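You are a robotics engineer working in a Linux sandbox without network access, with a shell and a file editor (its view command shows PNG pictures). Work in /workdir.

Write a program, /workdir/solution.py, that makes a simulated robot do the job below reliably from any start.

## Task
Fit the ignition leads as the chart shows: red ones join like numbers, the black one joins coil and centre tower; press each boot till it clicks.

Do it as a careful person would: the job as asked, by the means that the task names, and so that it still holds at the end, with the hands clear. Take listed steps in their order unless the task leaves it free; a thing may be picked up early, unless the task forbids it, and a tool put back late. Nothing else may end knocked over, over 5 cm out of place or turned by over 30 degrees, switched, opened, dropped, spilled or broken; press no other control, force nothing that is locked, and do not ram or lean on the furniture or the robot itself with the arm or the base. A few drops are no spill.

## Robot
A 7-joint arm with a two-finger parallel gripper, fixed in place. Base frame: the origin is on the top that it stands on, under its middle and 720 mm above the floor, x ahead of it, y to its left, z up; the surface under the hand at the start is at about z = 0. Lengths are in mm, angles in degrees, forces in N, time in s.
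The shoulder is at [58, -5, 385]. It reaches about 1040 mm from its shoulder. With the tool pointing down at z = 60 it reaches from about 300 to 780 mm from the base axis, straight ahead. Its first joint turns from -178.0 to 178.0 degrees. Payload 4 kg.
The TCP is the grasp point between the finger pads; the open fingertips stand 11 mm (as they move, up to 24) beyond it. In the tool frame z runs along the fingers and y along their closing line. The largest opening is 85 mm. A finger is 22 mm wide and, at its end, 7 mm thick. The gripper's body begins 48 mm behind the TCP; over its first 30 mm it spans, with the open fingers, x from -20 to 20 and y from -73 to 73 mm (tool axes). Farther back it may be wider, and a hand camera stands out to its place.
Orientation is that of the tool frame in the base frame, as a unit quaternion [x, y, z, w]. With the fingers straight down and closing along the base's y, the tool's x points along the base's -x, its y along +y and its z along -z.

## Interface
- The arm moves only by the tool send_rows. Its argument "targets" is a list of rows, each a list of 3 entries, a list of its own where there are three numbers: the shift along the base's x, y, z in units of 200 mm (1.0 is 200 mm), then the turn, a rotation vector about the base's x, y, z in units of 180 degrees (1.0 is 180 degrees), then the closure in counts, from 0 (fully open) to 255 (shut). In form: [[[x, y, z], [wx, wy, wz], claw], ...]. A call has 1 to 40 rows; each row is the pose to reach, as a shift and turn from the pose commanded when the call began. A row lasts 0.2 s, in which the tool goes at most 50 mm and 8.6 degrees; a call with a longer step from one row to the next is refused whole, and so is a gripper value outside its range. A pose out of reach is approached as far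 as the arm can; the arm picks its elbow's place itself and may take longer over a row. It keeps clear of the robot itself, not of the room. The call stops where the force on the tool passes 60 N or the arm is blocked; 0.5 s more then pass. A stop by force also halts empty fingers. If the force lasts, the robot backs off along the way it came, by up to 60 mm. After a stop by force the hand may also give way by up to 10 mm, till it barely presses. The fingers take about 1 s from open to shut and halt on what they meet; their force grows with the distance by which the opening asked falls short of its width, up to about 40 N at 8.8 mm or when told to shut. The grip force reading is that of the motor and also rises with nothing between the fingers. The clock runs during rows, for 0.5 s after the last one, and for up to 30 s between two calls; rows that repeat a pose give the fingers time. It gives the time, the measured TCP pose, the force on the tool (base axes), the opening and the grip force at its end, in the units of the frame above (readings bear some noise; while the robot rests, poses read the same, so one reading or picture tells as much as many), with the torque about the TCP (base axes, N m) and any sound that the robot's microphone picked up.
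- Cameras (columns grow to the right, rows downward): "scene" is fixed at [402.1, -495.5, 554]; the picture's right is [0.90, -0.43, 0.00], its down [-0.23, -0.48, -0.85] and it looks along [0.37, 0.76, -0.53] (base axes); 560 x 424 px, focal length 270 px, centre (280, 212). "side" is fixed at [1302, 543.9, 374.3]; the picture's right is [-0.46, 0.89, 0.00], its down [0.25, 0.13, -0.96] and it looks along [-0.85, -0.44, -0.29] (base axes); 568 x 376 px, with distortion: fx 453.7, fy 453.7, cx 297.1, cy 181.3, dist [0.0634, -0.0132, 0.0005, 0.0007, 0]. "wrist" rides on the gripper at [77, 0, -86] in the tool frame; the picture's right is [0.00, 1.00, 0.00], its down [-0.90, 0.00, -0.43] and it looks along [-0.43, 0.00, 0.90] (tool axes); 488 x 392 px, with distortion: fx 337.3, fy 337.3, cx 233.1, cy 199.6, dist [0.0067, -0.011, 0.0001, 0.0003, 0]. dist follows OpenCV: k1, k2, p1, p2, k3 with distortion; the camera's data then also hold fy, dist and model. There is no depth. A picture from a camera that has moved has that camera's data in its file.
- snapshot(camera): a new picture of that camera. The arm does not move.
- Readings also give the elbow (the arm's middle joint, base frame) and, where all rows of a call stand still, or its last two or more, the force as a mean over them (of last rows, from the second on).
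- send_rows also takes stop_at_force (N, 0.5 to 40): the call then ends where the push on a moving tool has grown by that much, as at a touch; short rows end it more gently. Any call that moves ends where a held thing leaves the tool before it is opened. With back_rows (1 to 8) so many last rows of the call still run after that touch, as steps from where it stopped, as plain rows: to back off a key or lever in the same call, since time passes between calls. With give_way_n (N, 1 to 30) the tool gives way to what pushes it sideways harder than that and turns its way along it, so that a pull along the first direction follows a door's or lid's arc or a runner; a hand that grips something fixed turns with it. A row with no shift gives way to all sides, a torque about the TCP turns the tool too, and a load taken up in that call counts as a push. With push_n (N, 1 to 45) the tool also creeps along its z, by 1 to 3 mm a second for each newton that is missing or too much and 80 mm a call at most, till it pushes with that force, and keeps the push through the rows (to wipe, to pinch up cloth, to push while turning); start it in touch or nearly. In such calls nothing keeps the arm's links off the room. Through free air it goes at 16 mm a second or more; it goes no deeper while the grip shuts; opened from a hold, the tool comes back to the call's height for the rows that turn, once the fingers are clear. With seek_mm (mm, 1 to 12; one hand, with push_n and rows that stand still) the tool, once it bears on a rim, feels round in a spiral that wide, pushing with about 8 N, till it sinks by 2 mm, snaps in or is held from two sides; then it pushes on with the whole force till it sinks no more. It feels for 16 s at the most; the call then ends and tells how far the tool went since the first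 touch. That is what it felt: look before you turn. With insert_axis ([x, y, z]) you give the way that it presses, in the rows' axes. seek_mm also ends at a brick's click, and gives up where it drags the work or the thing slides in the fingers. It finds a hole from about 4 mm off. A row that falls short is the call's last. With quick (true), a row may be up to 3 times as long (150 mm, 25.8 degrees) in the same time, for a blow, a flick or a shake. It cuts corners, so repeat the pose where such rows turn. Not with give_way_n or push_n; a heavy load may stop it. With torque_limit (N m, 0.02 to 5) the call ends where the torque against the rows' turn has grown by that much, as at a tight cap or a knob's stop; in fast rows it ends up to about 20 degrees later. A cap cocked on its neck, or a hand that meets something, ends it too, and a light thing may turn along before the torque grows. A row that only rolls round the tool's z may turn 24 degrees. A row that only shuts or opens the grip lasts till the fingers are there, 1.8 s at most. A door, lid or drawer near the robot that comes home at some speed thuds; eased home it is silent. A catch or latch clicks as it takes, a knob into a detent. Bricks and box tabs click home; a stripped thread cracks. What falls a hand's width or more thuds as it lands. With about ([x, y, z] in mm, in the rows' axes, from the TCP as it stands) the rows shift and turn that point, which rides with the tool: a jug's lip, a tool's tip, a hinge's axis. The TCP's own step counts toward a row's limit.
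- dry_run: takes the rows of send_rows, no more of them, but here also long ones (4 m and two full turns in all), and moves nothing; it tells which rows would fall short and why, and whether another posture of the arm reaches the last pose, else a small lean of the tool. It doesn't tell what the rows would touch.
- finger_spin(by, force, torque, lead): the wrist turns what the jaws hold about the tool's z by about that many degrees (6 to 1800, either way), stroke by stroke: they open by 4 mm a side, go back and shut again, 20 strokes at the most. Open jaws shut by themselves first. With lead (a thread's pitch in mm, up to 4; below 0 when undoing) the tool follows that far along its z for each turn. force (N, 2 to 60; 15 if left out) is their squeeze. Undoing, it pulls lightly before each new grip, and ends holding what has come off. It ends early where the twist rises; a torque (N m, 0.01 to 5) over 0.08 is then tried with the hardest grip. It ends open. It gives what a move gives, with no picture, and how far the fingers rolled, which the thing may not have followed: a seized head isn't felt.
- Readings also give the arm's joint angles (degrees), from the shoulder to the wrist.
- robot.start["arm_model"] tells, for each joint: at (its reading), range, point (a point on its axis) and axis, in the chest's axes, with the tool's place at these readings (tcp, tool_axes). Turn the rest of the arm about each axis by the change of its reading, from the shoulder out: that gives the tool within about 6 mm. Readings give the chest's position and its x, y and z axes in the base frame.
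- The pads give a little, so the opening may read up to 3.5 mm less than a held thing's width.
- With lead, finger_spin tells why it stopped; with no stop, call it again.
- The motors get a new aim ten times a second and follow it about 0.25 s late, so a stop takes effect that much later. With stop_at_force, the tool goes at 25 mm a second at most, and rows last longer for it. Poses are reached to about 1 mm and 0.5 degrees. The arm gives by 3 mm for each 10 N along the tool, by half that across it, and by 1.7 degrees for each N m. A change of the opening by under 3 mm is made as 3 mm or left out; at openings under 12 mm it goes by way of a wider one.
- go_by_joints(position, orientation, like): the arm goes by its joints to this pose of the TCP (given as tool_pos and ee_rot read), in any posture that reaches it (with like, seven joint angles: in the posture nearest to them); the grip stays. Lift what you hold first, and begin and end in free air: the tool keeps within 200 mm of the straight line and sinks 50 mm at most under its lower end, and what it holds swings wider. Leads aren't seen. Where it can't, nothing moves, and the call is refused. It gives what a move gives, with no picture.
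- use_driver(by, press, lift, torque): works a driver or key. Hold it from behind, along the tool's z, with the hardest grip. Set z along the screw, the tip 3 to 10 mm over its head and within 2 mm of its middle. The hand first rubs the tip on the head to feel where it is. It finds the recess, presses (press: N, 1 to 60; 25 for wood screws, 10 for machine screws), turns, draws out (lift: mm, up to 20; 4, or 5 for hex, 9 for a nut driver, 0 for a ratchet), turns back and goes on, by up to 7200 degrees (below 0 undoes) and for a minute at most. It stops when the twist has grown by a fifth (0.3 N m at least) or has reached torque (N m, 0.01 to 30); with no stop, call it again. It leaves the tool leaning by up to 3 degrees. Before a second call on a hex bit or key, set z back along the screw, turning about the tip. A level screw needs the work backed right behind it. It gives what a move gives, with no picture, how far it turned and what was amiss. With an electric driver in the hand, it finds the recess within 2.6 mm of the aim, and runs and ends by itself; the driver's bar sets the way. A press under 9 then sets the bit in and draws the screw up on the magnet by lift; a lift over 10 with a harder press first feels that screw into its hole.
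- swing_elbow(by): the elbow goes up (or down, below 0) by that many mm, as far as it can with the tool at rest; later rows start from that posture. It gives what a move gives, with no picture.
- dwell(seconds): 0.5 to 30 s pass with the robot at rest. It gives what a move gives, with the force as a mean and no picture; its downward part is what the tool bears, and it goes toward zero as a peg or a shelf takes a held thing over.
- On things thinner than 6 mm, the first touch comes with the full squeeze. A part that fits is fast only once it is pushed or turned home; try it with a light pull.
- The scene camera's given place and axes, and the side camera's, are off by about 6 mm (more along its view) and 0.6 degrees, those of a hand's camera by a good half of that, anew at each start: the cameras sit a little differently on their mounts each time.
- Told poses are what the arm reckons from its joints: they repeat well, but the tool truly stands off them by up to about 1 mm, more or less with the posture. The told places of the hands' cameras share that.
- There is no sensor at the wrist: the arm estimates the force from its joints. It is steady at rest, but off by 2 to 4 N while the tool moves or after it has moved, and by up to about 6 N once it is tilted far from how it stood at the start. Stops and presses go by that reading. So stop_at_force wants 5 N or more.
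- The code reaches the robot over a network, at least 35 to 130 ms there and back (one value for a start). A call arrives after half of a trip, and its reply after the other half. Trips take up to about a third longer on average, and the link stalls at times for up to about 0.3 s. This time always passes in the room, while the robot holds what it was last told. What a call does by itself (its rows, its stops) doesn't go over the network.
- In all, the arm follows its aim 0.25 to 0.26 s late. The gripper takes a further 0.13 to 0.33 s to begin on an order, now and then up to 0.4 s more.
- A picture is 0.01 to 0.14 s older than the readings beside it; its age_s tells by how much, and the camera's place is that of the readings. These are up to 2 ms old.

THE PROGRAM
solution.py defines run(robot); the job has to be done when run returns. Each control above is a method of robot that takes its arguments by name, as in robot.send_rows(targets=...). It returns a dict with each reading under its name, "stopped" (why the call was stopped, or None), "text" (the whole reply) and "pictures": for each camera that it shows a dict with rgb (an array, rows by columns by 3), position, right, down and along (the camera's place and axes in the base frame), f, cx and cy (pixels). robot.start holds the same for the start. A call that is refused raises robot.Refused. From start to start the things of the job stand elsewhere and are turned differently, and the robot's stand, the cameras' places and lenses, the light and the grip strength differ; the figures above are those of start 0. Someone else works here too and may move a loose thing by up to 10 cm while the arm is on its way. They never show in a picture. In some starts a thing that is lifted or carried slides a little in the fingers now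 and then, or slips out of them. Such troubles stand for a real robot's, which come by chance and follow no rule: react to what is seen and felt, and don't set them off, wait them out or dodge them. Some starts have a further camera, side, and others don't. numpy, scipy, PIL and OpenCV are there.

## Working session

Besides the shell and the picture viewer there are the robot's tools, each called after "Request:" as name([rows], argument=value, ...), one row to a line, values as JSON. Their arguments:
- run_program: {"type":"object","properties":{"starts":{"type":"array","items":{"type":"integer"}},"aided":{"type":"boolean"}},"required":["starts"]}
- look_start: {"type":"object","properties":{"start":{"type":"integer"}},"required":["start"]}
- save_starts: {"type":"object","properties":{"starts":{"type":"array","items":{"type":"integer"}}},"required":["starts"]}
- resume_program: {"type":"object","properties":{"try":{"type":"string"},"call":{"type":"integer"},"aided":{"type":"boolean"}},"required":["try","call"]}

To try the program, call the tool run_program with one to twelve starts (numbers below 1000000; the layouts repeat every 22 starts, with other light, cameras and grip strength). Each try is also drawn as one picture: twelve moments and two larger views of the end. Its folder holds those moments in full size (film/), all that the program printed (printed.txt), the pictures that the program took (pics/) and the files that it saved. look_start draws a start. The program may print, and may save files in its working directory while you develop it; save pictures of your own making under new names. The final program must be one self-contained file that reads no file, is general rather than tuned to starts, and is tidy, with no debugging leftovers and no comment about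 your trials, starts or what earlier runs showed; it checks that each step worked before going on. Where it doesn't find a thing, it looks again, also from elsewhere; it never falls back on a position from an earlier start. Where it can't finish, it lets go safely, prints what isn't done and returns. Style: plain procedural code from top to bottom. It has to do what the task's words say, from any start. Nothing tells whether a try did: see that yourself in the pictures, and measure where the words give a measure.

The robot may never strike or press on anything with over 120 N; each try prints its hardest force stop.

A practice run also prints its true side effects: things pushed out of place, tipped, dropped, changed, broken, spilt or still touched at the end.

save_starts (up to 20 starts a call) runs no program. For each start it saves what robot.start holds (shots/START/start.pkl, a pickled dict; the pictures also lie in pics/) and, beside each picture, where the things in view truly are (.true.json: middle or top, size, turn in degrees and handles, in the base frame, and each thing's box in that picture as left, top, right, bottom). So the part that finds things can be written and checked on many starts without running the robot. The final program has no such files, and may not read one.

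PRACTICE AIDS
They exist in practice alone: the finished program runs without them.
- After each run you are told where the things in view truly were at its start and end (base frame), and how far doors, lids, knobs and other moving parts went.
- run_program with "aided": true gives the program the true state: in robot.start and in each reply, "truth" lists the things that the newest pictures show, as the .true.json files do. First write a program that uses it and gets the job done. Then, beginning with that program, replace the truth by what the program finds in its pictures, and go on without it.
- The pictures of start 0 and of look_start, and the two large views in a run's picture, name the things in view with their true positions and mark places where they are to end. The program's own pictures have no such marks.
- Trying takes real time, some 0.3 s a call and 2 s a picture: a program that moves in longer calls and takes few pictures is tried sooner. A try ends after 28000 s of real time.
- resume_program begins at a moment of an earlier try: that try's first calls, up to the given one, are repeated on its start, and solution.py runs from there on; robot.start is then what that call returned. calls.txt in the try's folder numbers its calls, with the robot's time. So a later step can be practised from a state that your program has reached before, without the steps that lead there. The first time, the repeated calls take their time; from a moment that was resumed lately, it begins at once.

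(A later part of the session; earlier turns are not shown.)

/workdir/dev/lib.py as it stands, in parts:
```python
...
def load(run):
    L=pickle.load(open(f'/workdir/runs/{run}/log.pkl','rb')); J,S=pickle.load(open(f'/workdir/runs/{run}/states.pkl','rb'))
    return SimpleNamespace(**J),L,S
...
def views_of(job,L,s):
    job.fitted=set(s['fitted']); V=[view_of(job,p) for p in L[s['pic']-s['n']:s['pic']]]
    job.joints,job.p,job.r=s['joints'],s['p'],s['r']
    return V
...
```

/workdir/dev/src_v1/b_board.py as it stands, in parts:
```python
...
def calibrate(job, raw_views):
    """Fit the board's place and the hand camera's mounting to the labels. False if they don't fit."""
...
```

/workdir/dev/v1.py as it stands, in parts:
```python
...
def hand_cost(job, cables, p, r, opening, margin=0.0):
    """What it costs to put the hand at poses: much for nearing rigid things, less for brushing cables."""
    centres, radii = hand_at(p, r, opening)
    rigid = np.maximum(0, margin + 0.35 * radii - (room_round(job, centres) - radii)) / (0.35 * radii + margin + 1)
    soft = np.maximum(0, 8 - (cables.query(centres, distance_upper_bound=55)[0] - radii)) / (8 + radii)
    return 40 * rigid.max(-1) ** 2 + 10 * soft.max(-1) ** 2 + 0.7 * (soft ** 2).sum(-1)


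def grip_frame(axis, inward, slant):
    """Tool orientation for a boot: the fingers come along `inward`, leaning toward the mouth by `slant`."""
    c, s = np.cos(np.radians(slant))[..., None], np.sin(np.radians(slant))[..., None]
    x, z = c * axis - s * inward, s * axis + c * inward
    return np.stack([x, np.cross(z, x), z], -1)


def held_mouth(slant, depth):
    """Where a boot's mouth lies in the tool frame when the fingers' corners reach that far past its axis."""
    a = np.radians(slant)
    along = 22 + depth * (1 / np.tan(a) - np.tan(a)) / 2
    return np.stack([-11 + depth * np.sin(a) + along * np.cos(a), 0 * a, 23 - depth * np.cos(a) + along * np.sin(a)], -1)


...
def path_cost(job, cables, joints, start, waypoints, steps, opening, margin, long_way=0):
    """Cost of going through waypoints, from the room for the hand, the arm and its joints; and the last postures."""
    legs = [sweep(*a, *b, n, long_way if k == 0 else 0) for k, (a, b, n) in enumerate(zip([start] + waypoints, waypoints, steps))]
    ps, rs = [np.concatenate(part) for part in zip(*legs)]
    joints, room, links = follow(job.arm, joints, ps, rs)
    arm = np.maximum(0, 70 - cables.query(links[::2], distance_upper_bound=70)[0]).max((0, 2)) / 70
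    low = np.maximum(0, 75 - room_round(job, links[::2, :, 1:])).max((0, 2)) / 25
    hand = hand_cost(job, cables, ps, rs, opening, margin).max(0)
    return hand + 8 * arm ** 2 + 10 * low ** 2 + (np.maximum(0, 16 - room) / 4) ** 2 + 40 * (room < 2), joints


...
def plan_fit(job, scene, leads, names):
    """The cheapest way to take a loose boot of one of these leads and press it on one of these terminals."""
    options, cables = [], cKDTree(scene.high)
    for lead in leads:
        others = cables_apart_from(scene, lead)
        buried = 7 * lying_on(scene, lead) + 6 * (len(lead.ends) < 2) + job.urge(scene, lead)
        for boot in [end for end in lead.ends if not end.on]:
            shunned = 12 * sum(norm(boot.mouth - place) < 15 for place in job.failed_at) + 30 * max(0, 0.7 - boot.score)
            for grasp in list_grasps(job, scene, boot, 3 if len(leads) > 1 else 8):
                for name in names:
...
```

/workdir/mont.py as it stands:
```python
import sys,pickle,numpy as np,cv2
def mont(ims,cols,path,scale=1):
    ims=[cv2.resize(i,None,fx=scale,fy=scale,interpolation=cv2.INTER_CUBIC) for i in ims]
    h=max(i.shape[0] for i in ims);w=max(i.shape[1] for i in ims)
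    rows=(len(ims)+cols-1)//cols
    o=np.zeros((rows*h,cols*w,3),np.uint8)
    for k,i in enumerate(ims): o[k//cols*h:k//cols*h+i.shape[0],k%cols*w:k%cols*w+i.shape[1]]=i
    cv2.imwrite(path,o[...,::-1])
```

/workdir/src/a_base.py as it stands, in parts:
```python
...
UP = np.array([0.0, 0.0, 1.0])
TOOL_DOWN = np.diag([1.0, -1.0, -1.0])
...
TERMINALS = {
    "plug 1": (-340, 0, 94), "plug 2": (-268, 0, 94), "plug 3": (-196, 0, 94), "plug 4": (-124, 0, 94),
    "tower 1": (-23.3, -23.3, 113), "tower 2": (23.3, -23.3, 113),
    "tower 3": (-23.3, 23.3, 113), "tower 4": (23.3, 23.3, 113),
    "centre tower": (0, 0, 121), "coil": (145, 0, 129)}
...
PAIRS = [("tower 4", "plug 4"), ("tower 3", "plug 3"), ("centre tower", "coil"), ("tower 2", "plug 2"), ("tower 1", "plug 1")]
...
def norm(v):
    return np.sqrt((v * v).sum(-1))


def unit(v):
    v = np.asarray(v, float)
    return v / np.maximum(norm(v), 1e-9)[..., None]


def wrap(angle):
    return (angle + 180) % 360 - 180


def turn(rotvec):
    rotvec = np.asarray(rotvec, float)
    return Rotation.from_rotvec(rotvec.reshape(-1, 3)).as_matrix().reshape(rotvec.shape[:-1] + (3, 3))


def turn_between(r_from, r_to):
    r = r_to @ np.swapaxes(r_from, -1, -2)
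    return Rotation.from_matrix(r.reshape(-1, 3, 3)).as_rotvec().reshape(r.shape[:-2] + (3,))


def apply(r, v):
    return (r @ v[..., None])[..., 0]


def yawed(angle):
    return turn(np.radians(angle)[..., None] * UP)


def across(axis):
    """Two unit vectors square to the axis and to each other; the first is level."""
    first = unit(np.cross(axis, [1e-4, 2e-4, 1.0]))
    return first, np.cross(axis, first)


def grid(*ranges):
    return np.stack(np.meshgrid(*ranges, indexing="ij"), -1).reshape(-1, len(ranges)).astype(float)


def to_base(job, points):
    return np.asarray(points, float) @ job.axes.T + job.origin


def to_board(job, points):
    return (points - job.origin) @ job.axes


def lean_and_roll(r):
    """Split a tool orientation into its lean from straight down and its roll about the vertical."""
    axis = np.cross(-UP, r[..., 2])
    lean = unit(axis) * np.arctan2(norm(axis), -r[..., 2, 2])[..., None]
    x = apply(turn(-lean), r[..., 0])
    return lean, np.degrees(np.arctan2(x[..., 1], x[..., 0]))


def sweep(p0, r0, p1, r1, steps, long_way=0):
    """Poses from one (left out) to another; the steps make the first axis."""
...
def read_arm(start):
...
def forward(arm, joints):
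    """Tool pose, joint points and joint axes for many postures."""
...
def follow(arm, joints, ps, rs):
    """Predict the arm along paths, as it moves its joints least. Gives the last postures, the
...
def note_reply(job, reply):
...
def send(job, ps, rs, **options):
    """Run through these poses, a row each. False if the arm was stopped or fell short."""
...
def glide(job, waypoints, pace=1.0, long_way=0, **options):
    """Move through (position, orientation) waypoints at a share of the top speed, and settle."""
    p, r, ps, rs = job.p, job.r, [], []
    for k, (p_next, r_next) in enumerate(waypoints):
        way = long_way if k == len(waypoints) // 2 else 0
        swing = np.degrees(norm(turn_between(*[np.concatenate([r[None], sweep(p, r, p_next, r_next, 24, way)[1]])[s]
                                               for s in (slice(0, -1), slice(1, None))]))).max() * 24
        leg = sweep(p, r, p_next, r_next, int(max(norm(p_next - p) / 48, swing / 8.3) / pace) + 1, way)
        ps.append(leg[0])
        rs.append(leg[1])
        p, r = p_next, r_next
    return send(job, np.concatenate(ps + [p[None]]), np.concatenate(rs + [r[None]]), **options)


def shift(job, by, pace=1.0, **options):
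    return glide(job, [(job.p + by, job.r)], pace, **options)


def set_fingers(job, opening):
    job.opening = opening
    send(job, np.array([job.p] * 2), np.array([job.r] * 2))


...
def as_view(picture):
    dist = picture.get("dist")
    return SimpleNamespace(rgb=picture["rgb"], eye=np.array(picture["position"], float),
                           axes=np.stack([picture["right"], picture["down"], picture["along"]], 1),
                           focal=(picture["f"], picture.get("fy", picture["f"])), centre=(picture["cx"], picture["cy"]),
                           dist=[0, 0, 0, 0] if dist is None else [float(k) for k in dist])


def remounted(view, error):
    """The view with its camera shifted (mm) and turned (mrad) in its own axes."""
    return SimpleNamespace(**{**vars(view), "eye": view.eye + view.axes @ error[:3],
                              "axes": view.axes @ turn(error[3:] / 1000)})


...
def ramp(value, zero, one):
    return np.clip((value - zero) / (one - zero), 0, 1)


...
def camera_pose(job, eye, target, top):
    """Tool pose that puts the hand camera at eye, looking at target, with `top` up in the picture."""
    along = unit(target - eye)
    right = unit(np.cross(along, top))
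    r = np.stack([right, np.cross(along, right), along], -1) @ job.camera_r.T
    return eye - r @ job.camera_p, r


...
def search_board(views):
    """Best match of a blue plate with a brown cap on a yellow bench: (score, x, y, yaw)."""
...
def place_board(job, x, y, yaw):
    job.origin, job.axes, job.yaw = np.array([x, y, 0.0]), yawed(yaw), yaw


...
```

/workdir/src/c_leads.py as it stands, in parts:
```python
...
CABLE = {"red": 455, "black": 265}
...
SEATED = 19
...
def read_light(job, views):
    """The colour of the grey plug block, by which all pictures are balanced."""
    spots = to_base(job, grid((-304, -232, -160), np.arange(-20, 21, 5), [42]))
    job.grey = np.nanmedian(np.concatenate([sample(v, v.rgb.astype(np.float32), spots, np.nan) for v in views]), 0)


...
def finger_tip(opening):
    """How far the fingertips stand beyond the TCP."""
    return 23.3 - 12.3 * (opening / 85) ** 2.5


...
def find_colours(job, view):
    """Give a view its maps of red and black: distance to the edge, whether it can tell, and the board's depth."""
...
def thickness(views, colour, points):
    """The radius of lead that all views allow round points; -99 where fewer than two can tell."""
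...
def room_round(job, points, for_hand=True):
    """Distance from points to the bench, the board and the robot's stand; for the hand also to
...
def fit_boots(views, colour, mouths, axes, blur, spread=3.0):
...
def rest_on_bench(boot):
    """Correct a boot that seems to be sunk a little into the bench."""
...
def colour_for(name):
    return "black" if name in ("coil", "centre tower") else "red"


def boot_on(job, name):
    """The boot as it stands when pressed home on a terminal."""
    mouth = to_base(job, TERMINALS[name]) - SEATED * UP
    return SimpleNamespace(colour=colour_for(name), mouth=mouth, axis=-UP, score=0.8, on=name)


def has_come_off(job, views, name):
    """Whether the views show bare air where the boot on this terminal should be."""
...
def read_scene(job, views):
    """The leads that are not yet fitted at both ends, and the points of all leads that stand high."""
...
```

```bash
cd /workdir; cat > src/d_plan.py <<'E'


# ---------------------------------------------------------------- planning a grasp and a fit

# A boot is held with the fingers leaning toward its mouth, so that the cable passes the hand.
# Each lean is given with how much it is disliked.
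SLANTS = {45: 0, 35: 1, 55: 1.5, 25: 2, 15: 4}
OPENINGS = (30, 26, 23)
RELEASE_OPENING = 24
CARRY_HEIGHT = 138
# Board angles: the way the hand faces at a terminal, and the way the short lead may be left hanging.
HEADINGS = np.arange(0, 181, 10.0)
TRAILS = (-160, -140, -120, -60, -45)
TAIL_REACH = {"red": 380, "black": 220}
WORST_PLAN = 90


def stacked(items, *keys):
    return [np.array([getattr(item, key) for item in items]) for key in keys]


def bearing(v):
    return np.degrees(np.arctan2(v[..., 1], v[..., 0]))


def hand_at(p, r, opening):
    """Centres and radii of spheres that stand for the hand at poses; the fingers come first."""
    half, tip = opening / 2, finger_tip(opening)
    finger = [(x, half + 3.5, tip - 3.5, 3.5) for x in (-8, 0, 8)] + [(x, half + 4.5, tip - 10, 4.5) for x in (-7, 7)]
    finger += [(x, half + 7, tip - back, 7) for x in (-4, 4) for back in (18, 30)]
    finger += [(0, half + 16, -25, 16), (0, 40 + opening / 7, -48, 20), (0, 45 + opening / 12, -70, 20), (55, 22, -148, 28)]
    body = [(0, 0, -66, 22), (-44, 0, -99, 22), (50, 0, -100, 18), (80, 0, -95, 25)] + [(0, 0, z, 44) for z in range(-115, -330, -50)]
    spheres = np.array([(x, side * y, z, radius) for x, y, z, radius in finger for side in (-1, 1)] + body)
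    return p[..., None, :] + np.swapaxes(r @ spheres[:, :3].T, -1, -2), spheres[:, 3]


def hand_cost(job, cables, p, r, opening, margin=0.0):
    """What it costs to put the hand at poses: much for nearing rigid things, less for brushing cables."""
    centres, radii = hand_at(p, r, opening)
    rigid = np.maximum(0, margin + 0.35 * radii - (room_round(job, centres) - radii)) / (0.35 * radii + margin + 1)
    soft = np.maximum(0, 8 - (cables.query(centres, distance_upper_bound=55)[0] - radii)) / (8 + radii)
    return 60 * rigid.max(-1) ** 2 + 10 * soft.max(-1) ** 2 + 0.7 * (soft ** 2).sum(-1)


def finger_cost(views, p, r, inward, opening):
    """What it costs to bring the fingertips down round a boot, by the leads that are seen in their way."""
    centres, radii = hand_at(p - np.multiply.outer((0, 9), inward), r, opening)
    tips = centres[..., :10, :]
    thick = np.maximum(*[thickness(views, colour, tips.reshape(-1, 3)) for colour in CABLE]).reshape(tips.shape[:-1])
    return 0.3 * np.clip(thick + radii[:10] + 2, 0, 8).max((0, -1)) ** 2 + (30 - opening) / 5


def trail_of(start, waypoints, step, long_way=0):
    """Poses through waypoints, so close that no part of the hand moves by much more than a step."""
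    legs = []
    for (p0, r0), (p1, r1) in zip([start] + waypoints, waypoints):
        way = long_way and not legs
        length = np.max(norm(p1 - p0) + 120 * (5 if way else norm(turn_between(r0, r1))))
        legs.append(sweep(p0, r0, p1, r1, int(length / step) + 1, way))
    return [np.concatenate(part) for part in zip(*legs)]


def path_cost(job, cables, joints, start, waypoints, opening, margin, long_way=0):
    """Cost of going through waypoints, from the room for the hand, the arm and its joints; and the last postures."""
    ps, rs = trail_of(start, waypoints, 14 + 2 * margin, long_way)
    joints, room, links = follow(job.arm, joints, ps[::-2][::-1], rs[::-2][::-1])
    arm = np.maximum(0, 70 - cables.query(links, distance_upper_bound=70)[0]).max((0, 2)) / 70
    low = np.maximum(0, 75 - room_round(job, links[:, :, 1:])).max((0, 2)) / 20
    hand = hand_cost(job, cables, ps, rs, opening, margin).max(0)
    return hand + 12 * arm ** 2 + 10 * low ** 2 + (np.maximum(0, 16 - room) / 4) ** 2 + 40 * (room < 2), joints


def grip_frame(axis, inward, slant):
    """Tool orientation for a boot: the fingers come along `inward`, leaning toward the mouth by `slant`."""
    c, s = np.cos(np.radians(slant))[..., None], np.sin(np.radians(slant))[..., None]
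    x, z = c * axis - s * inward, s * axis + c * inward
    return np.stack([x, np.cross(z, x), z], -1)


def held_mouth(slant, depth):
    """Where a boot's mouth lies in the tool frame when the fingers' corners reach that far past its axis."""
    c, s = np.cos(np.radians(slant)), np.sin(np.radians(slant))
    along = 22 + (np.minimum(depth * c / s, (22 - depth * s) / c) - depth * s / c) / 2
    return np.stack([-11 + depth * s + along * c, 0 * c, 23 - depth * c + along * s], -1)


def line_of(lead):
    """Points along a whole lead, boots included."""
    cable = [lead.cable[:-1] + t * np.diff(lead.cable, axis=0) for t in (0, 0.5)]
    return np.concatenate(cable + [end.mouth - np.outer(np.arange(5, 50, 5), end.axis) for end in lead.ends])


def cables_apart_from(scene, points):
    return cKDTree(scene.high[cKDTree(points).query(scene.high)[0] > 16])


def cables_beside(scene, boot):
    return cables_apart_from(scene, boot.mouth - np.outer(np.arange(0, 70, 5), boot.axis))


def lies_on(upper, lower):
    """Whether one lead lies across another, from 0 to 1, by their heights round the crossing."""
    lines = line_of(upper), line_of(lower)
    gaps = norm(lines[0][:, None, :2] - lines[1][:, :2])
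    if upper is lower or gaps.min() > 6:
        return 0
    crossing = lines[0][gaps.min(1).argmin(), :2]
    heights = [np.average(line[:, 2], weights=(1e-3 + (gap > 12)) * np.exp(-(norm(line[:, :2] - crossing) / 70) ** 2))
               for line, gap in zip(lines, (gaps.min(1), gaps.min(0)))]
    return ramp(heights[0] - heights[1], -2, 3)


def way_in(p, r, inward):
    return [(p - 150 * r[..., 2] + 50 * UP, r), (p - 80 * r[..., 2], r), (p - 20 * inward, r), (p, r)]


def way_up(p, r):
    return [(p + UP * np.clip(110 - p[..., 2:], 30, 85), r)]


def way_to_seat(job, p, r, seat, seat_r, trail=None):
    """From above a grasp to above a terminal, by way of the front. With `trail`, a lead that
    hangs free is swung to that side before its boot is stood upright."""
    over = seat + UP * (CARRY_HEIGHT + 32 - np.minimum(seat[..., 2:], 132))
    before = over - 60 * unit(seat_r[..., 2] * (1, 1, 0))
    stage = to_board(job, 0.6 * before + 0.4 * p)
    stage[..., 1] = np.minimum(stage[..., 1], -130)
    if trail is None:
        return [(to_base(job, stage), sweep(p, r, before, seat_r, 5)[1][2]), (before, seat_r), (over, seat_r)]
    stage[..., 2] = before[..., 2] + 30
    hinge = np.cross(UP, yawed(job.yaw + trail)[..., 0])
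    roll = wrap(job.yaw + trail - bearing(seat_r[..., 2]))
    return [(before + t * (to_base(job, stage) - before), turn(t * np.pi / 4 * hinge) @ yawed(t * roll) @ seat_r)
            for t in (1, 0.6, 0.25, 0)] + [(over, seat_r)]


def way_out(seat, r, aside=0):
    back = seat - 55 * r[..., 2]
    return [(back, r), (back - 70 * r[..., 2] + aside * r[..., 1] + 20 * UP, r)]


def seat_pose(job, name, heading, slant, mouth):
    """Tool pose with the held boot pressed home; the hand comes along the heading."""
    r = grip_frame(-UP, yawed(job.yaw + heading)[..., 0], slant)
    return boot_on(job, name).mouth - apply(r, mouth), r


def list_grasps(job, scene, boot, count):
    """The best ways to set the fingers round a boot, each unlike the others."""
    roll, slant, depth = grid(np.arange(-180, 180, 12), list(SLANTS), (6.5, 4.5)).T
    first, second = across(boot.axis)
    inward = np.outer(np.sin(np.radians(roll)), first) + np.outer(np.cos(np.radians(roll)), second)
    r, mouth = grip_frame(boot.axis, inward, slant), held_mouth(slant, depth)
    p = boot.mouth - apply(r, mouth)
    fingers = np.array([finger_cost(scene.views, p, r, inward, opening) for opening in OPENINGS])
    cost = (np.array([SLANTS[s] for s in slant]) + 3 * (depth < 6) + 3 * (1 - np.cos(np.radians(roll))) * norm(boot.axis[:2])
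            + 30 * np.maximum(0, r[:, 2, 2] + 0.5) + fingers.min(0) + 30 * max(0, 0.75 - boot.score))
    for failed in job.failures:
        cost += (norm(boot.mouth - failed.boot.mouth) < 15) * (5 + 10 * (r[:, :, 2] @ failed.r[:, 2] > 0.97))
    rough = cost + hand_cost(job, cables_beside(scene, boot), p, r, 28)
    keep = []
    for k in np.argsort(rough):
        if len(keep) < count and all(slant[k] != slant[j] or abs(wrap(roll[k] - roll[j])) > 20 for j in keep):
            keep.append(k)
    return [SimpleNamespace(boot=boot, p=p[k], r=r[k], inward=inward[k], slant=slant[k], mouth=mouth[k], depth=depth[k],
                            opening=OPENINGS[fingers[:, k].argmin()], cost=cost[k]) for k in keep]


def reach_grasps(job, scene, boot, count):
    """The best grasps of a boot with the cost of getting there, either way round, and the arm's posture there."""
    grasps, cables, reached = list_grasps(job, scene, boot, 2 * count), cables_beside(scene, boot), []
    far, near, *close = way_in(*stacked(grasps, "p", "r", "inward"))
    for long_way in (0, 1):
        coming, joints = path_cost(job, cables, job.joints, (job.p, job.r), [far, near], 30, 8, long_way)
        closing, joints = path_cost(job, cables, joints, near, close, 28, 0)
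        reached += [SimpleNamespace(**{**vars(grasp), "cost": grasp.cost + cost + 2 * long_way}, long_way=long_way, joints=posture)
                    for grasp, cost, posture in zip(grasps, coming + closing, joints)]
    return sorted(reached, key=lambda grasp: grasp.cost)[:count]


def tail_cost(job, tail):
    """How awkward a place on the board is for a loose end: it should lie in front, on the bench and in reach."""
    reach = norm(to_base(job, tail)[..., :2] - (60, 0))
    beyond = [(300 - reach) / 25, (reach - 720) / 25, (-225 - tail[..., 1]) / 15, (tail[..., 1] + 130) / 35,
              (np.abs(tail[..., 0] + 90) - 300) / 25]
    return (np.maximum(0, beyond) ** 2).sum(0)


def list_seats(job, lead, grasp, name, cables):
    """Ways to stand the hand at a terminal with this grasp, costed by how the cable would then lie."""
    terminal = np.array(TERMINALS[name], float)
    far = to_board(job, next((end.mouth for end in lead.ends if end is not grasp.boot), lead.cable[-1]))
    hangs_free = lead.colour == "black" and not lead.ends[0].on
    heading, trail = grid(HEADINGS, TRAILS if hangs_free else [bearing(far - terminal)]).T
    seats, rs = seat_pose(job, name, heading, np.array(grasp.slant), grasp.mouth)
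    from_hand = np.abs(wrap(trail - heading - 180))
    cost = grasp.cost + ((heading - 90) / 50) ** 2 + hand_cost(job, cables, seats - 2 * UP, rs, RELEASE_OPENING, 1)
    if lead.ends[0].on:
        swing = wrap(trail - bearing(far - to_board(job, grasp.boot.mouth)))
        twist = wrap(lean_and_roll(rs)[1] - lean_and_roll(grasp.r)[1]) - swing
        cost += (np.maximum(0, 55 - from_hand) / 10) ** 2 + (twist / 90) ** 2
    else:
        cost += (np.maximum(0, 64 - from_hand) / 6) ** 2 + tail_cost(job, terminal + TAIL_REACH[lead.colour] * yawed(trail)[..., 0])
    return [SimpleNamespace(lead=lead, grasp=grasp, name=name, heading=h, trail=t, hangs_free=hangs_free, seat=s, seat_r=r, cost=c)
            for h, t, s, r, c in zip(heading, trail, seats, rs, cost)]


def lead_cost(scene, lead):
    """Leads are best taken from the top of the heap, and first those that lie on the black one."""
    return 8 * (len(lead.ends) < 2) + sum(16 * lies_on(other, lead) - 5 * (other.colour == "black") * lies_on(lead, other)
                                          for other in scene.leads if not lead.ends[0].on)


def plan_fit(job, scene, leads, names):
    """The cheapest way to take a loose boot of one of these leads and press it on one of these terminals."""
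    options, best = [], None
    cables = cables_apart_from(scene, np.concatenate([line_of(lead) for lead in leads]))
    for lead in leads:
        for boot in [end for end in lead.ends if not end.on]:
            for grasp in reach_grasps(job, scene, boot, 4 if len(leads) > 1 else 9):
                grasp.cost += lead_cost(scene, lead)
                options += [option for name in names for option in list_seats(job, lead, grasp, name, cables)]
    options.sort(key=lambda option: option.cost)
    for batch in [options[k:k + 60] for k in range(0, min(len(options), 900), 60)]:
        if best and batch[0].cost > best.cost:
            break
        p, r, joints = stacked([option.grasp for option in batch], "p", "r", "joints")
        seat, seat_r, trail, costs = stacked(batch, "seat", "seat_r", "trail", "cost")
        lift = way_up(p, r)
        carry = way_to_seat(job, *lift[0], seat, seat_r, trail if batch[0].hangs_free else None)
        carrying, joints = path_cost(job, cables, joints, (p, r), lift + carry, 17, 2)
        leaving, _ = path_cost(job, cables, joints, (seat, seat_r), way_out(seat, seat_r), RELEASE_OPENING, 0)
        for option, cost in zip(batch, costs + carrying + leaving):
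            option.cost = cost
        best = min(batch + [best or batch[0]], key=lambda option: option.cost)
    return best
E
cat > src/e_work.py <<'E'


# ---------------------------------------------------------------- moving and looking

# Places of the hand, and pairs of a camera place and what it looks at, in the board frame.
HOME = (-80, -200, 420)
SURVEY = [((130, -150, 530), (0, -100, 20)), ((-90, -20, 610), (-90, -90, 0)),
          ((-300, -150, 530), (-170, -100, 20)), ((-90, -380, 450), (-90, -90, 50))]
SECOND_SURVEY = [((120, -300, 480), (60, -60, 40)), ((-290, -300, 480), (-260, -60, 40)), ((-90, -200, 640), (-90, -40, 0))]
LABEL_VIEWS = [((20, -60, 350), (-20, -10, 0), -30), ((-10, -200, 280), (-40, 0, 40), -90), ((-200, -60, 350), (-150, -10, 0), -150)]
NO_CABLES = cKDTree([(0, 0, 9999)])


def steer(job, waypoints, pace):
    """Go through waypoints, feeling the way wherever the hand passes close to something rigid."""
    for waypoint in waypoints:
        centres, radii = hand_at(*trail_of((job.p, job.r), [waypoint], 10), max(job.opening, 17))
        guard = {"stop_at_force": 20} if (room_round(job, centres) - radii).min() < 12 else {}
        if not glide(job, [waypoint], pace, **guard):
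            return False
    return True


def travel(job, p, r):
    """Move through free air, rolling the hand whichever way suits the joints."""
    rooms = [follow(job.arm, job.joints, *sweep(job.p, job.r, p[None], r[None], 24, way))[1][0] for way in (0, 1)]
    return glide(job, [(p, r)], long_way=int(rooms[0] < 5 and rooms[1] > rooms[0] + 5))


def go_home(job):
    """Rise, go above the loose leads, open the hand and take up an easy posture."""
    p, r = to_base(job, HOME), yawed(job.yaw - 90) @ TOOL_DOWN
    if job.p[2] < 330:
        steer(job, [(np.r_[0.7 * job.p[:2] + 0.3 * p[:2], 350], sweep(job.p, job.r, p, r, 3)[1][0])], 0.7)
    job.opening = 85
    travel(job, p, r)
    easy = np.array([[bearing(p - (60, 0, 0)), 30, 0, 90, 0, 60, 0]])
    p0, r0 = forward(job.arm, easy)[:2]
    easy = follow(job.arm, easy, *sweep(p0, r0, p[None], r0, 10))[0][0]
    easy[6] = wrap(job.yaw - 90 - lean_and_roll(r0)[1][0])
    if np.abs(job.joints - easy).max() > 15:
        try:
            note_reply(job, job.robot.go_by_joints(position=p.tolist(), orientation=Rotation.from_matrix(r).as_quat().tolist(),
                                                   like=easy.tolist()))
            job.p, job.r = job.at, job.at_r
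        except job.robot.Refused:
            pass


def snap(job):
    return as_view(job.robot.snapshot(camera="wrist")["pictures"]["wrist"])


def look(job):
    return find_colours(job, remounted(snap(job), job.mount_error))


def aim(job, eye, target, top=-90):
    """Point the hand camera at a place on the board, from as near to `eye` as the arm easily gets."""
    eye, target = to_base(job, eye), to_base(job, target)
    inward, turned = grid(np.arange(-180, 241, 30), (0, -25, 25, -50, 50)).T
    eyes = eye - np.outer(inward, unit(np.r_[eye[:2] - (60, 0), 0]))
    targets = target - np.outer(inward / 4, unit(np.r_[target[:2] - (60, 0), 0]))
    p, r = camera_pose(job, eyes, targets, yawed(job.yaw + top + turned)[..., 0])
    cost = path_cost(job, NO_CABLES, job.joints, (job.p, job.r), [(p, r)], 85, 20)[0]
    k = np.argmin(np.abs(inward) + 3 * np.abs(turned) + 40 * cost)
    glide(job, [(p[k], r[k])])


def survey(job, places):
    views = []
    for place in places:
        aim(job, *place)
        views.append(look(job))
    return views


def places_round(point):
    """Camera places that show a point on the board from three sides, clear of the fingers."""
    u, v, z = np.clip(point, (-520, -330, 0), (380, 160, 150))
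    return [((u + du, v + dv, 470), (u, v + 50, z)) for du, dv in ((-120, -90), (0, -240), (120, -90))]


def find_board(job):
    """Find the board, and measure it and the hand camera. False if it can't be found."""
    views = [as_view(picture) for picture in job.robot.start["pictures"].values()]
    shift(job, UP * (HOME[2] - job.p[2]))
    for attempt in range(3):
        score, *place = search_board(views)
        if score > 0.6:
            place_board(job, *place)
            go_home(job)
            raw = []
            for place in LABEL_VIEWS + SURVEY:
                aim(job, *place)
                raw.append(snap(job))
            if calibrate(job, raw):
                read_light(job, [remounted(view, job.mount_error) for view in raw])
                return True
        for angle in (-70, -35, 0, 35, 70):
            travel(job, yawed(angle) @ (400 + 60 * attempt, 0, 500), yawed(angle) @ TOOL_DOWN)
            views.append(snap(job))
    return False


# ---------------------------------------------------------------- taking a boot

def side_views(job, cables, boot):
    """From in front of a boot, swing the hand round it to each side as far as is free, and look."""
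    front, views = (job.p, job.r), []
    for side in (-1, 1):
        angles = np.array((28, 20, 12))
        swings = turn(np.outer(np.radians(side * angles), boot.axis))
        p, r = boot.mouth + swings @ (front[0] - boot.mouth), swings @ front[1]
        cost = path_cost(job, cables, job.joints, front, [(p, r)], job.opening, 5)[0] - angles / 8
        k = cost.argmin()
        if cost[k] < 2 and steer(job, [(p[k], r[k])], 0.8):
            views.append(look(job))
        steer(job, [front], 0.8)
    return views


def look_closely(job, scene, grasp):
    """Go in front of the chosen boot, measure it from near and correct the grasp. False if it isn't there."""
    boot, job.opening = grasp.boot, grasp.opening
    far, near = way_in(grasp.p, grasp.r, grasp.inward)[:2]
    if not (glide(job, [far], long_way=grasp.long_way) and steer(job, [near], 0.6)):
        return False
    views = side_views(job, cables_beside(scene, boot), boot) + [look(job)]
    views += scene.views if len(views) < 2 else []
    starts = boot.mouth + 5 * np.r_[np.zeros((2, 3)), np.eye(3), -np.eye(3)]
    mouths, axes, _ = fit_boots(views, boot.colour, starts, np.tile(boot.axis, (len(starts), 1)), 2.0, 4.0)
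    mouths, axes, scores = fit_boots(views, boot.colour, mouths, axes, 0.9, 1.2)
    k = scores.argmax()
    if scores[k] < 0.45 or norm(mouths[k] - boot.mouth) > 25 or axes[k] @ boot.axis < 0.8:
        return False
    boot.mouth, boot.axis, boot.score = mouths[k], axes[k], scores[k]
    rest_on_bench(boot)
    grasp.inward = unit(grasp.inward - (grasp.inward @ boot.axis) * boot.axis)
    grasp.r = grip_frame(boot.axis, grasp.inward, np.array(grasp.slant))
    grasp.p = boot.mouth - grasp.r @ grasp.mouth
    grasp.opening = min(OPENINGS, key=lambda opening: finger_cost(views, grasp.p, grasp.r, grasp.inward, opening))
    return True


def holding(job):
    return 14.5 < job.reply["width"] < 19.5


def sweep_aside(job, grasp):
    """With a finger resting on a lead that lies alongside, open the hand to draw that lead away."""
    nudge(job, job.at + 1.5 * grasp.inward)
    set_fingers(job, 50)
    shift(job, -14 * grasp.inward, 0.3)
    set_fingers(job, OPENINGS[-1])


def take(job, grasp):
    """Close the fingers on the boot, and note how it lies in them. False if they didn't get it."""
    if grasp.opening != job.opening:
        set_fingers(job, grasp.opening)
    if not steer(job, [(grasp.p - 20 * grasp.inward, grasp.r)], 0.5):
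        return False
    target = grasp.p + job.p - job.at
    for attempt in range(3):
        glide(job, [(target, grasp.r)], 0.15, stop_at_force=9)
        if (grasp.p - job.at) @ grasp.inward < min(2.5, grasp.depth - 2.5):
            mouth, axis = (grasp.boot.mouth - job.at) @ job.at_r, grasp.boot.axis @ job.at_r
            job.mouth, job.slant = mouth * (1, 0, 1), np.degrees(np.arctan2(axis[2], axis[0]))
            set_fingers(job, 0)
            return holding(job)
        if attempt < 2:
            sweep_aside(job, grasp)
    return False


# ---------------------------------------------------------------- pressing it on

SEARCH = [(0, 0), (3, 0), (-3, 0), (6, 0), (-6, 0), (0, 3), (0, -3), (3, 3.5), (-3, -3.5), (3, -3.5), (-3, 3.5), (9, 0), (-9, 0)]


def nudge(job, p):
    """One short step, then stand still for a steady force reading."""
    return send(job, np.array([p] * 3), np.array([job.r] * 3))


def press(job, seat):
    """Press the boot straight down from above a terminal. Gives "home", "beside" or "stuck"."""
    steer(job, [(seat + (SEATED + 5) * UP, job.r)], 0.3)
    nudge(job, job.p + (seat - job.at) * (1, 1, 0))
    rest, side = job.force, job.p[:2]
    for step in range(16):
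        nudge(job, np.r_[side, job.p[2] - (8 if step == 0 else 4)])
        push, depth = job.force - rest, seat[2] + SEATED - job.at[2]
        if job.heard and depth > 10:
            return "home"
        if push[2] > 9 and depth < 8 or depth > SEATED + 9 and push[2] < 15:
            return "beside"
        if push[2] > 44:
            break
        if depth > 6:
            side = side + np.clip(0.15 * push[:2], -1.5, 1.5)
    return "stuck"


def fit(job, plan):
    """Carry the held boot to its terminal and press it till it clicks."""
    seat, r = seat_pose(job, plan.name, plan.heading, np.array(job.slant), job.mouth)
    if not (steer(job, way_up(job.p, job.r), 0.4) and holding(job)):
        return False
    if not steer(job, way_to_seat(job, job.p, job.r, seat, r, plan.trail if plan.hangs_free else None), 0.6):
        return False
    ahead = yawed(job.yaw + plan.heading)
    for along, aside in SEARCH:
        if not holding(job):
            return False
        if press(job, seat + ahead @ (along, aside, 0)) == "home":
            return True
        glide(job, [(np.r_[job.at[:2], seat[2] + SEATED + 8], r)], 0.2)
    return False


def let_go(job, plan):
    """Open the fingers round the fitted boot and back away, on the side away from its cable."""
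    glide(job, [(job.at + 0.5 * UP, job.r)], 0.2)
    set_fingers(job, RELEASE_OPENING)
    cable_side = np.sign(yawed(job.yaw + plan.trail)[:, 0] @ job.r[:, 1])
    steer(job, way_out(job.p, job.r, 0 if plan.lead.ends[0].on else -40 * cable_side), 0.6)


def put_back(job, grasp):
    """Lay the boot, if it is still held, back where it was taken, and draw the open hand away."""
    if holding(job) and norm(job.p - grasp.p) > 30:
        steer(job, [(job.p + UP * 15 - 70 * unit(job.r[:, 2] * (1, 1, 0)), job.r)] + way_up(grasp.p, grasp.r), 0.5)
        glide(job, [(grasp.p + 6 * UP, grasp.r)], 0.4, stop_at_force=9)
    set_fingers(job, 30)
    steer(job, [(job.p + 30 * UP - 70 * job.r[:, 2], job.r)], 0.5)


# ---------------------------------------------------------------- the job

def next_pair(job):
    """The pair of terminals to work on: one that is half done comes first. None if none is left."""
    left = [pair for pair in PAIRS if not job.fitted >= set(pair) and job.misses[pair] < 7]
    return min(left, key=job.fitted.isdisjoint, default=None)


def plan_next(job, scene, pair):
    """A plan for one more end of this pair, or None; and the leads that it was chosen from."""
    anchor = next((name for name in pair if name in job.fitted), None)
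    leads = [lead for lead in scene.leads if lead.colour == colour_for(pair[0]) and lead.ends[0].on == anchor]
    return plan_fit(job, scene, leads, [name for name in pair if name != anchor]) if leads else None, leads


def fit_next(job, views, pair):
    """Take a boot and press it on one terminal of the pair. False if that didn't work."""
    scene = read_scene(job, views)
    plan, leads = plan_next(job, scene, pair)
    if not plan or plan.cost > WORST_PLAN / 2 or plan.grasp.boot.score < 0.65 or job.misses[pair] > 1:
        spot = plan.grasp.boot.mouth if plan else leads[0].cable[-1] if leads and job.misses[pair] % 2 == 0 else None
        views = views + survey(job, SECOND_SURVEY if spot is None else places_round(to_board(job, spot)))
        go_home(job)
        scene = read_scene(job, views)
        plan, _ = plan_next(job, scene, pair)
    if not plan or plan.cost > WORST_PLAN:
        return False
    if look_closely(job, scene, plan.grasp) and take(job, plan.grasp) and fit(job, plan):
        job.fitted.add(plan.name)
        job.failures = []
        let_go(job, plan)
        return True
    job.failures.append(plan.grasp)
    put_back(job, plan.grasp)
    return False


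def run(robot):
    job = SimpleNamespace(robot=robot, arm=read_arm(robot.start), opening=85, fitted=set(), failures=[],
                          misses=dict.fromkeys(PAIRS, 0))
    note_reply(job, robot.start)
    job.p, job.r = job.at, job.at_r
    camera = as_view(robot.start["pictures"]["wrist"])
    job.camera_p, job.camera_r = job.r.T @ (camera.eye - job.p), job.r.T @ camera.axes
    if not find_board(job):
        print("Not done: the engine board wasn't found, so no lead is fitted.")
        return
    for _ in range(40):
        go_home(job)
        views = survey(job, SURVEY if next_pair(job) else SECOND_SURVEY)
        job.fitted -= {name for name in job.fitted if has_come_off(job, views, name)}
        pair = next_pair(job)
        if not pair:
            break
        if not fit_next(job, views, pair):
            job.misses[pair] += 1
    go_home(job)
    missing = [name for pair in PAIRS for name in pair if name not in job.fitted]
    print("Not done: no boot is fitted on " + ", ".join(missing) + "." if missing else "All five leads are fitted.")
E
sed -i '/job.dbg/d' src/b_board.py
python - <<'E'
p='/workdir/src/a_base.py'; s=open(p).read()
s=s.replace('way = long_way if k == len(waypoints) // 2 else 0','way = long_way if k == 0 else 0')
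open(p,'w').write(s)
E
cat > dev/t10.py <<'E'
from lib import *
def show(job,o): return "%s mouth %s slant %d roll %.0f depth %.1f open %d head %d trail %d long %d grasp %.1f cost %.1f" % (o.name, to_board(job, o.grasp.boot.mouth).round(), o.grasp.slant, np.degrees(np.arcsin(o.grasp.r[2,1])), o.grasp.depth, o.grasp.opening, o.heading, o.trail, o.grasp.long_way, o.grasp.cost, o.cost)
def one(a):
    run,ks=a; job,L,S=load(run); out=[run]; SS=[x for x in S if x['kind']=='scene']; job.failures=[]; job.misses=dict.fromkeys(PAIRS,0)
    for k in ks:
        if k>=len(SS): break
        V=views_of(job,L,SS[k]); sc=read_scene(job,V); t=time.process_time()
        plan,_=plan_next(job,sc,next_pair(job))
        out.append('  %d %.1fs %s'%(k,time.process_time()-t,plan and show(job,plan)))
    return '\n'.join(out)
if __name__=='__main__':
    from multiprocessing import Pool
    for o in Pool(2).map(one,eval(sys.argv[1]),1): print(o)
E
export OMP_NUM_THREADS=1 OPENBLAS_NUM_THREADS=1; python dev/t10.py "[('013_start%d'%s,k) for s,k in ((1,[0,1,4]),(2,[0,2,4]),(19,[0,4]),(6,[0]),(10,[0]),(12,[0,1]),(11,[0,1,4]),(3,range(11)))]"
```

```text
013_start1
  0 0.5s plug 4 mouth [-424. -218.    8.] slant 35 roll 0 depth 6.5 open 30 head 80 trail -39 long 0 grasp 1.0 cost 5.1
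  1 0.2s tower 4 mouth [ 175. -233.    7.] slant 45 roll -19 depth 6.5 open 30 head 50 trail -171 long 0 grasp 5.7 cost 18.1
  4 0.6s centre tower mouth [ 236. -101.    8.] slant 25 roll -0 depth 6.5 open 30 head 80 trail -45 long 1 grasp 16.9 cost 33.5
013_start2
  0 0.6s plug 4 mouth [-362. -260.    8.] slant 35 roll 0 depth 6.5 open 30 head 80 trail -38 long 0 grasp 1.0 cost 2.1
  2 0.4s plug 3 mouth [-286. -133.    8.] slant 25 roll 0 depth 6.5 open 26 head 100 trail -18 long 0 grasp 5.4 cost 9.0
  4 0.6s coil mouth [-141. -101.    8.] slant 25 roll 0 depth 6.5 open 23 head 50 trail -60 long 0 grasp 22.7 cost 39.4
013_start19
  0 0.6s plug 4 mouth [-365. -268.    9.] slant 25 roll 0 depth 6.5 open 30 head 80 trail -40 long 0 grasp 2.0 cost 7.3
  4 0.7s centre tower mouth [-214. -101.    8.] slant 35 roll 0 depth 6.5 open 30 head 70 trail -45 long 0 grasp 9.3 cost 15.9
013_start6
  0 0.6s plug 4 mouth [-429. -245.    8.] slant 35 roll -0 depth 6.5 open 30 head 70 trail -40 long 0 grasp 1.0 cost 5.3
013_start10
  0 0.6s plug 4 mouth [-303. -248.    8.] slant 35 roll -0 depth 6.5 open 30 head 80 trail -30 long 0 grasp 1.0 cost 5.0
013_start12
  0 0.6s plug 4 mouth [152. -65.  13.] slant 45 roll -24 depth 6.5 open 30 head 110 trail -139 long 0 grasp 2.1 cost 21.6
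  1 0.2s tower 4 mouth [ 105. -181.    8.] slant 55 roll -12 depth 4.5 open 30 head 60 trail -171 long 0 grasp 20.7 cost 32.5
013_start11
  0 0.6s plug 4 mouth [-398. -209.    8.] slant 35 roll -0 depth 6.5 open 30 head 80 trail -35 long 0 grasp 1.0 cost 4.1
  1 0.2s tower 4 mouth [-417. -233.    7.] slant 45 roll 18 depth 6.5 open 30 head 50 trail -171 long 0 grasp 0.2 cost 10.6
  4 0.4s centre tower mouth [-153. -117.    8.] slant 25 roll -12 depth 4.5 open 30 head 60 trail -45 long 0 grasp 5.4 cost 6.9
013_start3
  0 0.6s plug 4 mouth [-296. -276.   21.] slant 45 roll 24 depth 6.5 open 30 head 90 trail -21 long 0 grasp 0.7 cost 7.2
  1 0.1s plug 4 mouth [-305. -154.    7.] slant 45 roll 35 depth 4.5 open 30 head 80 trail 8 long 0 grasp 12.3 cost 15.4
  2 0.5s plug 3 mouth [-265. -224.    8.] slant 35 roll -0 depth 6.5 open 30 head 90 trail -26 long 0 grasp 1.0 cost 1.0
  3 0.2s tower 3 mouth [ 144. -184.    7.] slant 35 roll -19 depth 6.5 open 30 head 50 trail -172 long 0 grasp 1.2 cost 7.7
  4 0.5s centre tower mouth [197. -97.   8.] slant 45 roll 0 depth 6.5 open 23 head 80 trail -160 long 0 grasp 15.1 cost 25.0
  5 0.4s coil mouth [-223.  -23.   76.] slant 35 roll 23 depth 6.5 open 30 head 40 trail 180 long 0 grasp 2.0 cost 20.0
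  6 0.4s coil mouth [-219.  -22.   65.] slant 55 roll 34 depth 6.5 open 30 head 40 trail 180 long 0 grasp 6.6 cost 24.5
  7 0.3s tower 2 mouth [ 217. -122.    8.] slant 25 roll 0 depth 6.5 open 30 head 80 trail -166 long 0 grasp 2.5 cost 8.4
  8 0.2s plug 2 mouth [-348. -126.    7.] slant 45 roll 19 depth 6.5 open 30 head 120 trail -4 long 0 grasp 9.5 cost 17.9
  9 0.3s plug 1 mouth [-444. -175.    8.] slant 35 roll 0 depth 6.5 open 30 head 90 trail -7 long 0 grasp 1.1 cost 6.8
  10 0.2s tower 1 mouth [ 31. -73.   6.] slant 45 roll -26 depth 6.5 open 30 head 90 trail 175 long 0 grasp 0.4 cost 0.9
```

```bash
cd /workdir && ls && wc -l src/*.py dev/*.py && cat build.sh && cat dev/hook.py
```

```text
__pycache__
build.sh
dev
m.png
m2.png
m_scene.png
m_side.png
m_wrist.png
mont.py
pics
runs
shots
solution.py
src
start0
truth.txt
   314 src/a_base.py
    51 src/b_board.py
   310 src/c_leads.py
   236 src/d_plan.py
   298 src/e_work.py
    26 dev/e2.py
    35 dev/e3.py
    42 dev/e4.py
    42 dev/e5.py
    69 dev/hook.py
    94 dev/kin.py
    14 dev/layouts.py
    27 dev/lib.py
     8 dev/show.py
    34 dev/survey1.py
    19 dev/t1.py
    13 dev/t10.py
    20 dev/t11.py
    28 dev/t12.py
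     7 dev/t13.py
    14 dev/t14.py
    16 dev/t15.py
    12 dev/t16.py
    61 dev/t2.py
    19 dev/t3.py
    44 dev/t4.py
    17 dev/t5.py
    18 dev/t6.py
    15 dev/t7.py
    21 dev/t8.py
    19 dev/t9.py
  1167 dev/v1.py
  3110 total
#!/bin/sh
cd /workdir
if [ "$1" = final ]; then cat src/[a-y]_*.py > solution.py; else cat src/[a-y]_*.py dev/hook.py $1 > solution.py; fi
python -m py_compile solution.py && wc -l solution.py


# ---- development logging
import pickle as _pk, time as _t
np.set_printoptions(suppress=True, precision=1, linewidth=200)
_LOG = []
_F = open("dev.txt", "w")
def _say(*a): print(*a, file=_F, flush=True)
def _r(x): return np.round(np.asarray(x, float), 1)
_TRUTH = [None]
def _true_boots(job):
    return [t for t in (_TRUTH[0] or []) if "boot" in t["name"]]
def _near(job, c):
    T = _true_boots(job)
    if not T: return None
    return min(T, key=lambda t: norm(np.array(t["centre"]) - c))
def snap(job):
    o = job.robot.snapshot(camera="wrist"); p = o["pictures"]["wrist"]; _TRUTH[0] = o.get("truth")
    _LOG.append(dict(p, P=job.at, R=job.at_r, truth=o.get("truth"), t=job.reply["time_s"], opening=job.opening))
    return as_view(p)
def _wrap(name, after):
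    f = globals()[name]
    def g(*a, **k):
        t = _t.process_time(); n = len(_LOG); out = f(*a, **k)
        job = a[0]
        try: msg = after(out, *a)
        except Exception as e: msg = "log error %r" % e
        if msg is not None: _say("%6.1f %s [pic %d, cpu %.1f] %s" % (job.reply["time_s"], name, len(_LOG) - 1, _t.process_time() - t, msg))
        return out
    globals()[name] = g
_nr = note_reply
def note_reply(job, reply):
    ok = _nr(job, reply)
    if not ok or job.heard or "heard" in reply["text"]:
        _say("%6.1f   !" % reply["time_s"], reply["stopped"], [l[:200] for l in reply["text"].split("\n") if "reach" in l or "heard" in l], _r(job.force), _r(job.joints))
    return ok
def _scene(out, job, views, anchors):
    _STATES.append(dict(kind="scene", pic=len(_LOG), n=len(views), anchors=[a.on for a in anchors], fitted=set(job.fitted), leads=out.leads, high=out.high, joints=job.joints, p=job.p, r=job.r))
    return "high %d" % len(out.high) + "".join("\n        %s %.0f " % (l.colour, l.cost) + " | ".join("%s %.2f %s z%.2f" % (e.on or "", e.score, to_board(job, e.mouth).round(), e.axis[2]) for e in l.ends) for l in out.leads)
_STATES = []
_wrap("read_scene", _scene)
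_wrap("calibrate", lambda o, job, v: "%s %s %.2f %s %s" % (o, job.origin, job.yaw, job.mount_error, _r(job.dbg)))
_wrap("plan_fit", lambda o, job, *a: o and "%s mouth %s slant %d depth %.1f open %d head %d long %d cost %.1f %s" % (o.name, to_board(job, o.grasp.boot.mouth).round(), o.grasp.slant, o.grasp.depth, o.grasp.opening, o.heading, o.long_way, o.cost, _r(o.parts)))
def _close(o, job, scene, plan):
    b = plan.grasp.boot; c = b.mouth - 25 * b.axis; t = _near(job, c)
    return "%s views %d score %.2f moved %s" % (o, *job.dbg[:3]) + (" err %s tilt %.0f true %d" % (_r(c - t["centre"]), np.degrees(np.arccos(abs(b.axis[2]))), t["tilt"]) if t else "")
_wrap("look_closely", _close)
_wrap("take", lambda o, job, g: "%s w %.1f miss %s held %s %.1f" % (o, job.reply["width"], _r((job.at - g.p) @ g.r), _r(getattr(job, "mouth", 0)), getattr(job, "slant", 0)))
def _held(o, job, colour):
    t = _near(job, job.at); a = np.radians(job.slant); c = job.mouth - 25 * np.array([np.cos(a), 0, np.sin(a)])
    _STATES.append(dict(kind="held", pic=len(_LOG) - 1, mouth=job.mouth, slant=job.slant, colour=colour))
    return "%s w %.1f" % (np.round(o, 2).tolist(), job.reply["width"]) + (" true-model centre %s tilt %d" % (_r((np.array(t["centre"]) - job.at) @ job.at_r - c), t["tilt"]) if t else "")
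_wrap("see_held", _held)
_wrap("press", lambda o, job, s: "%s " % o + " ".join("%.1f:%d,%d,%d%s" % (d, *f, "*" * h) for d, f, h in job.dbg))
_wrap("go_home", lambda o, job: "%s" % job.joints.round())
_wrap("put_back", lambda o, *a: "")
_JOB = []
_fb = find_board
def find_board(job):
    _JOB.append(job); return _fb(job)
_run = run
def run(robot):
    try: _run(robot)
    finally:
        job = _JOB[0]
        import os
        keep = {k: v for k, v in vars(job).items() if k not in ("robot", "reply", "urge")}
        _pk.dump(_LOG, open("log.pkl", "wb")); _pk.dump((keep, _STATES), open("states.pkl", "wb"))
        print("fitted", len(job.fitted), "time", job.reply["time_s"])
```

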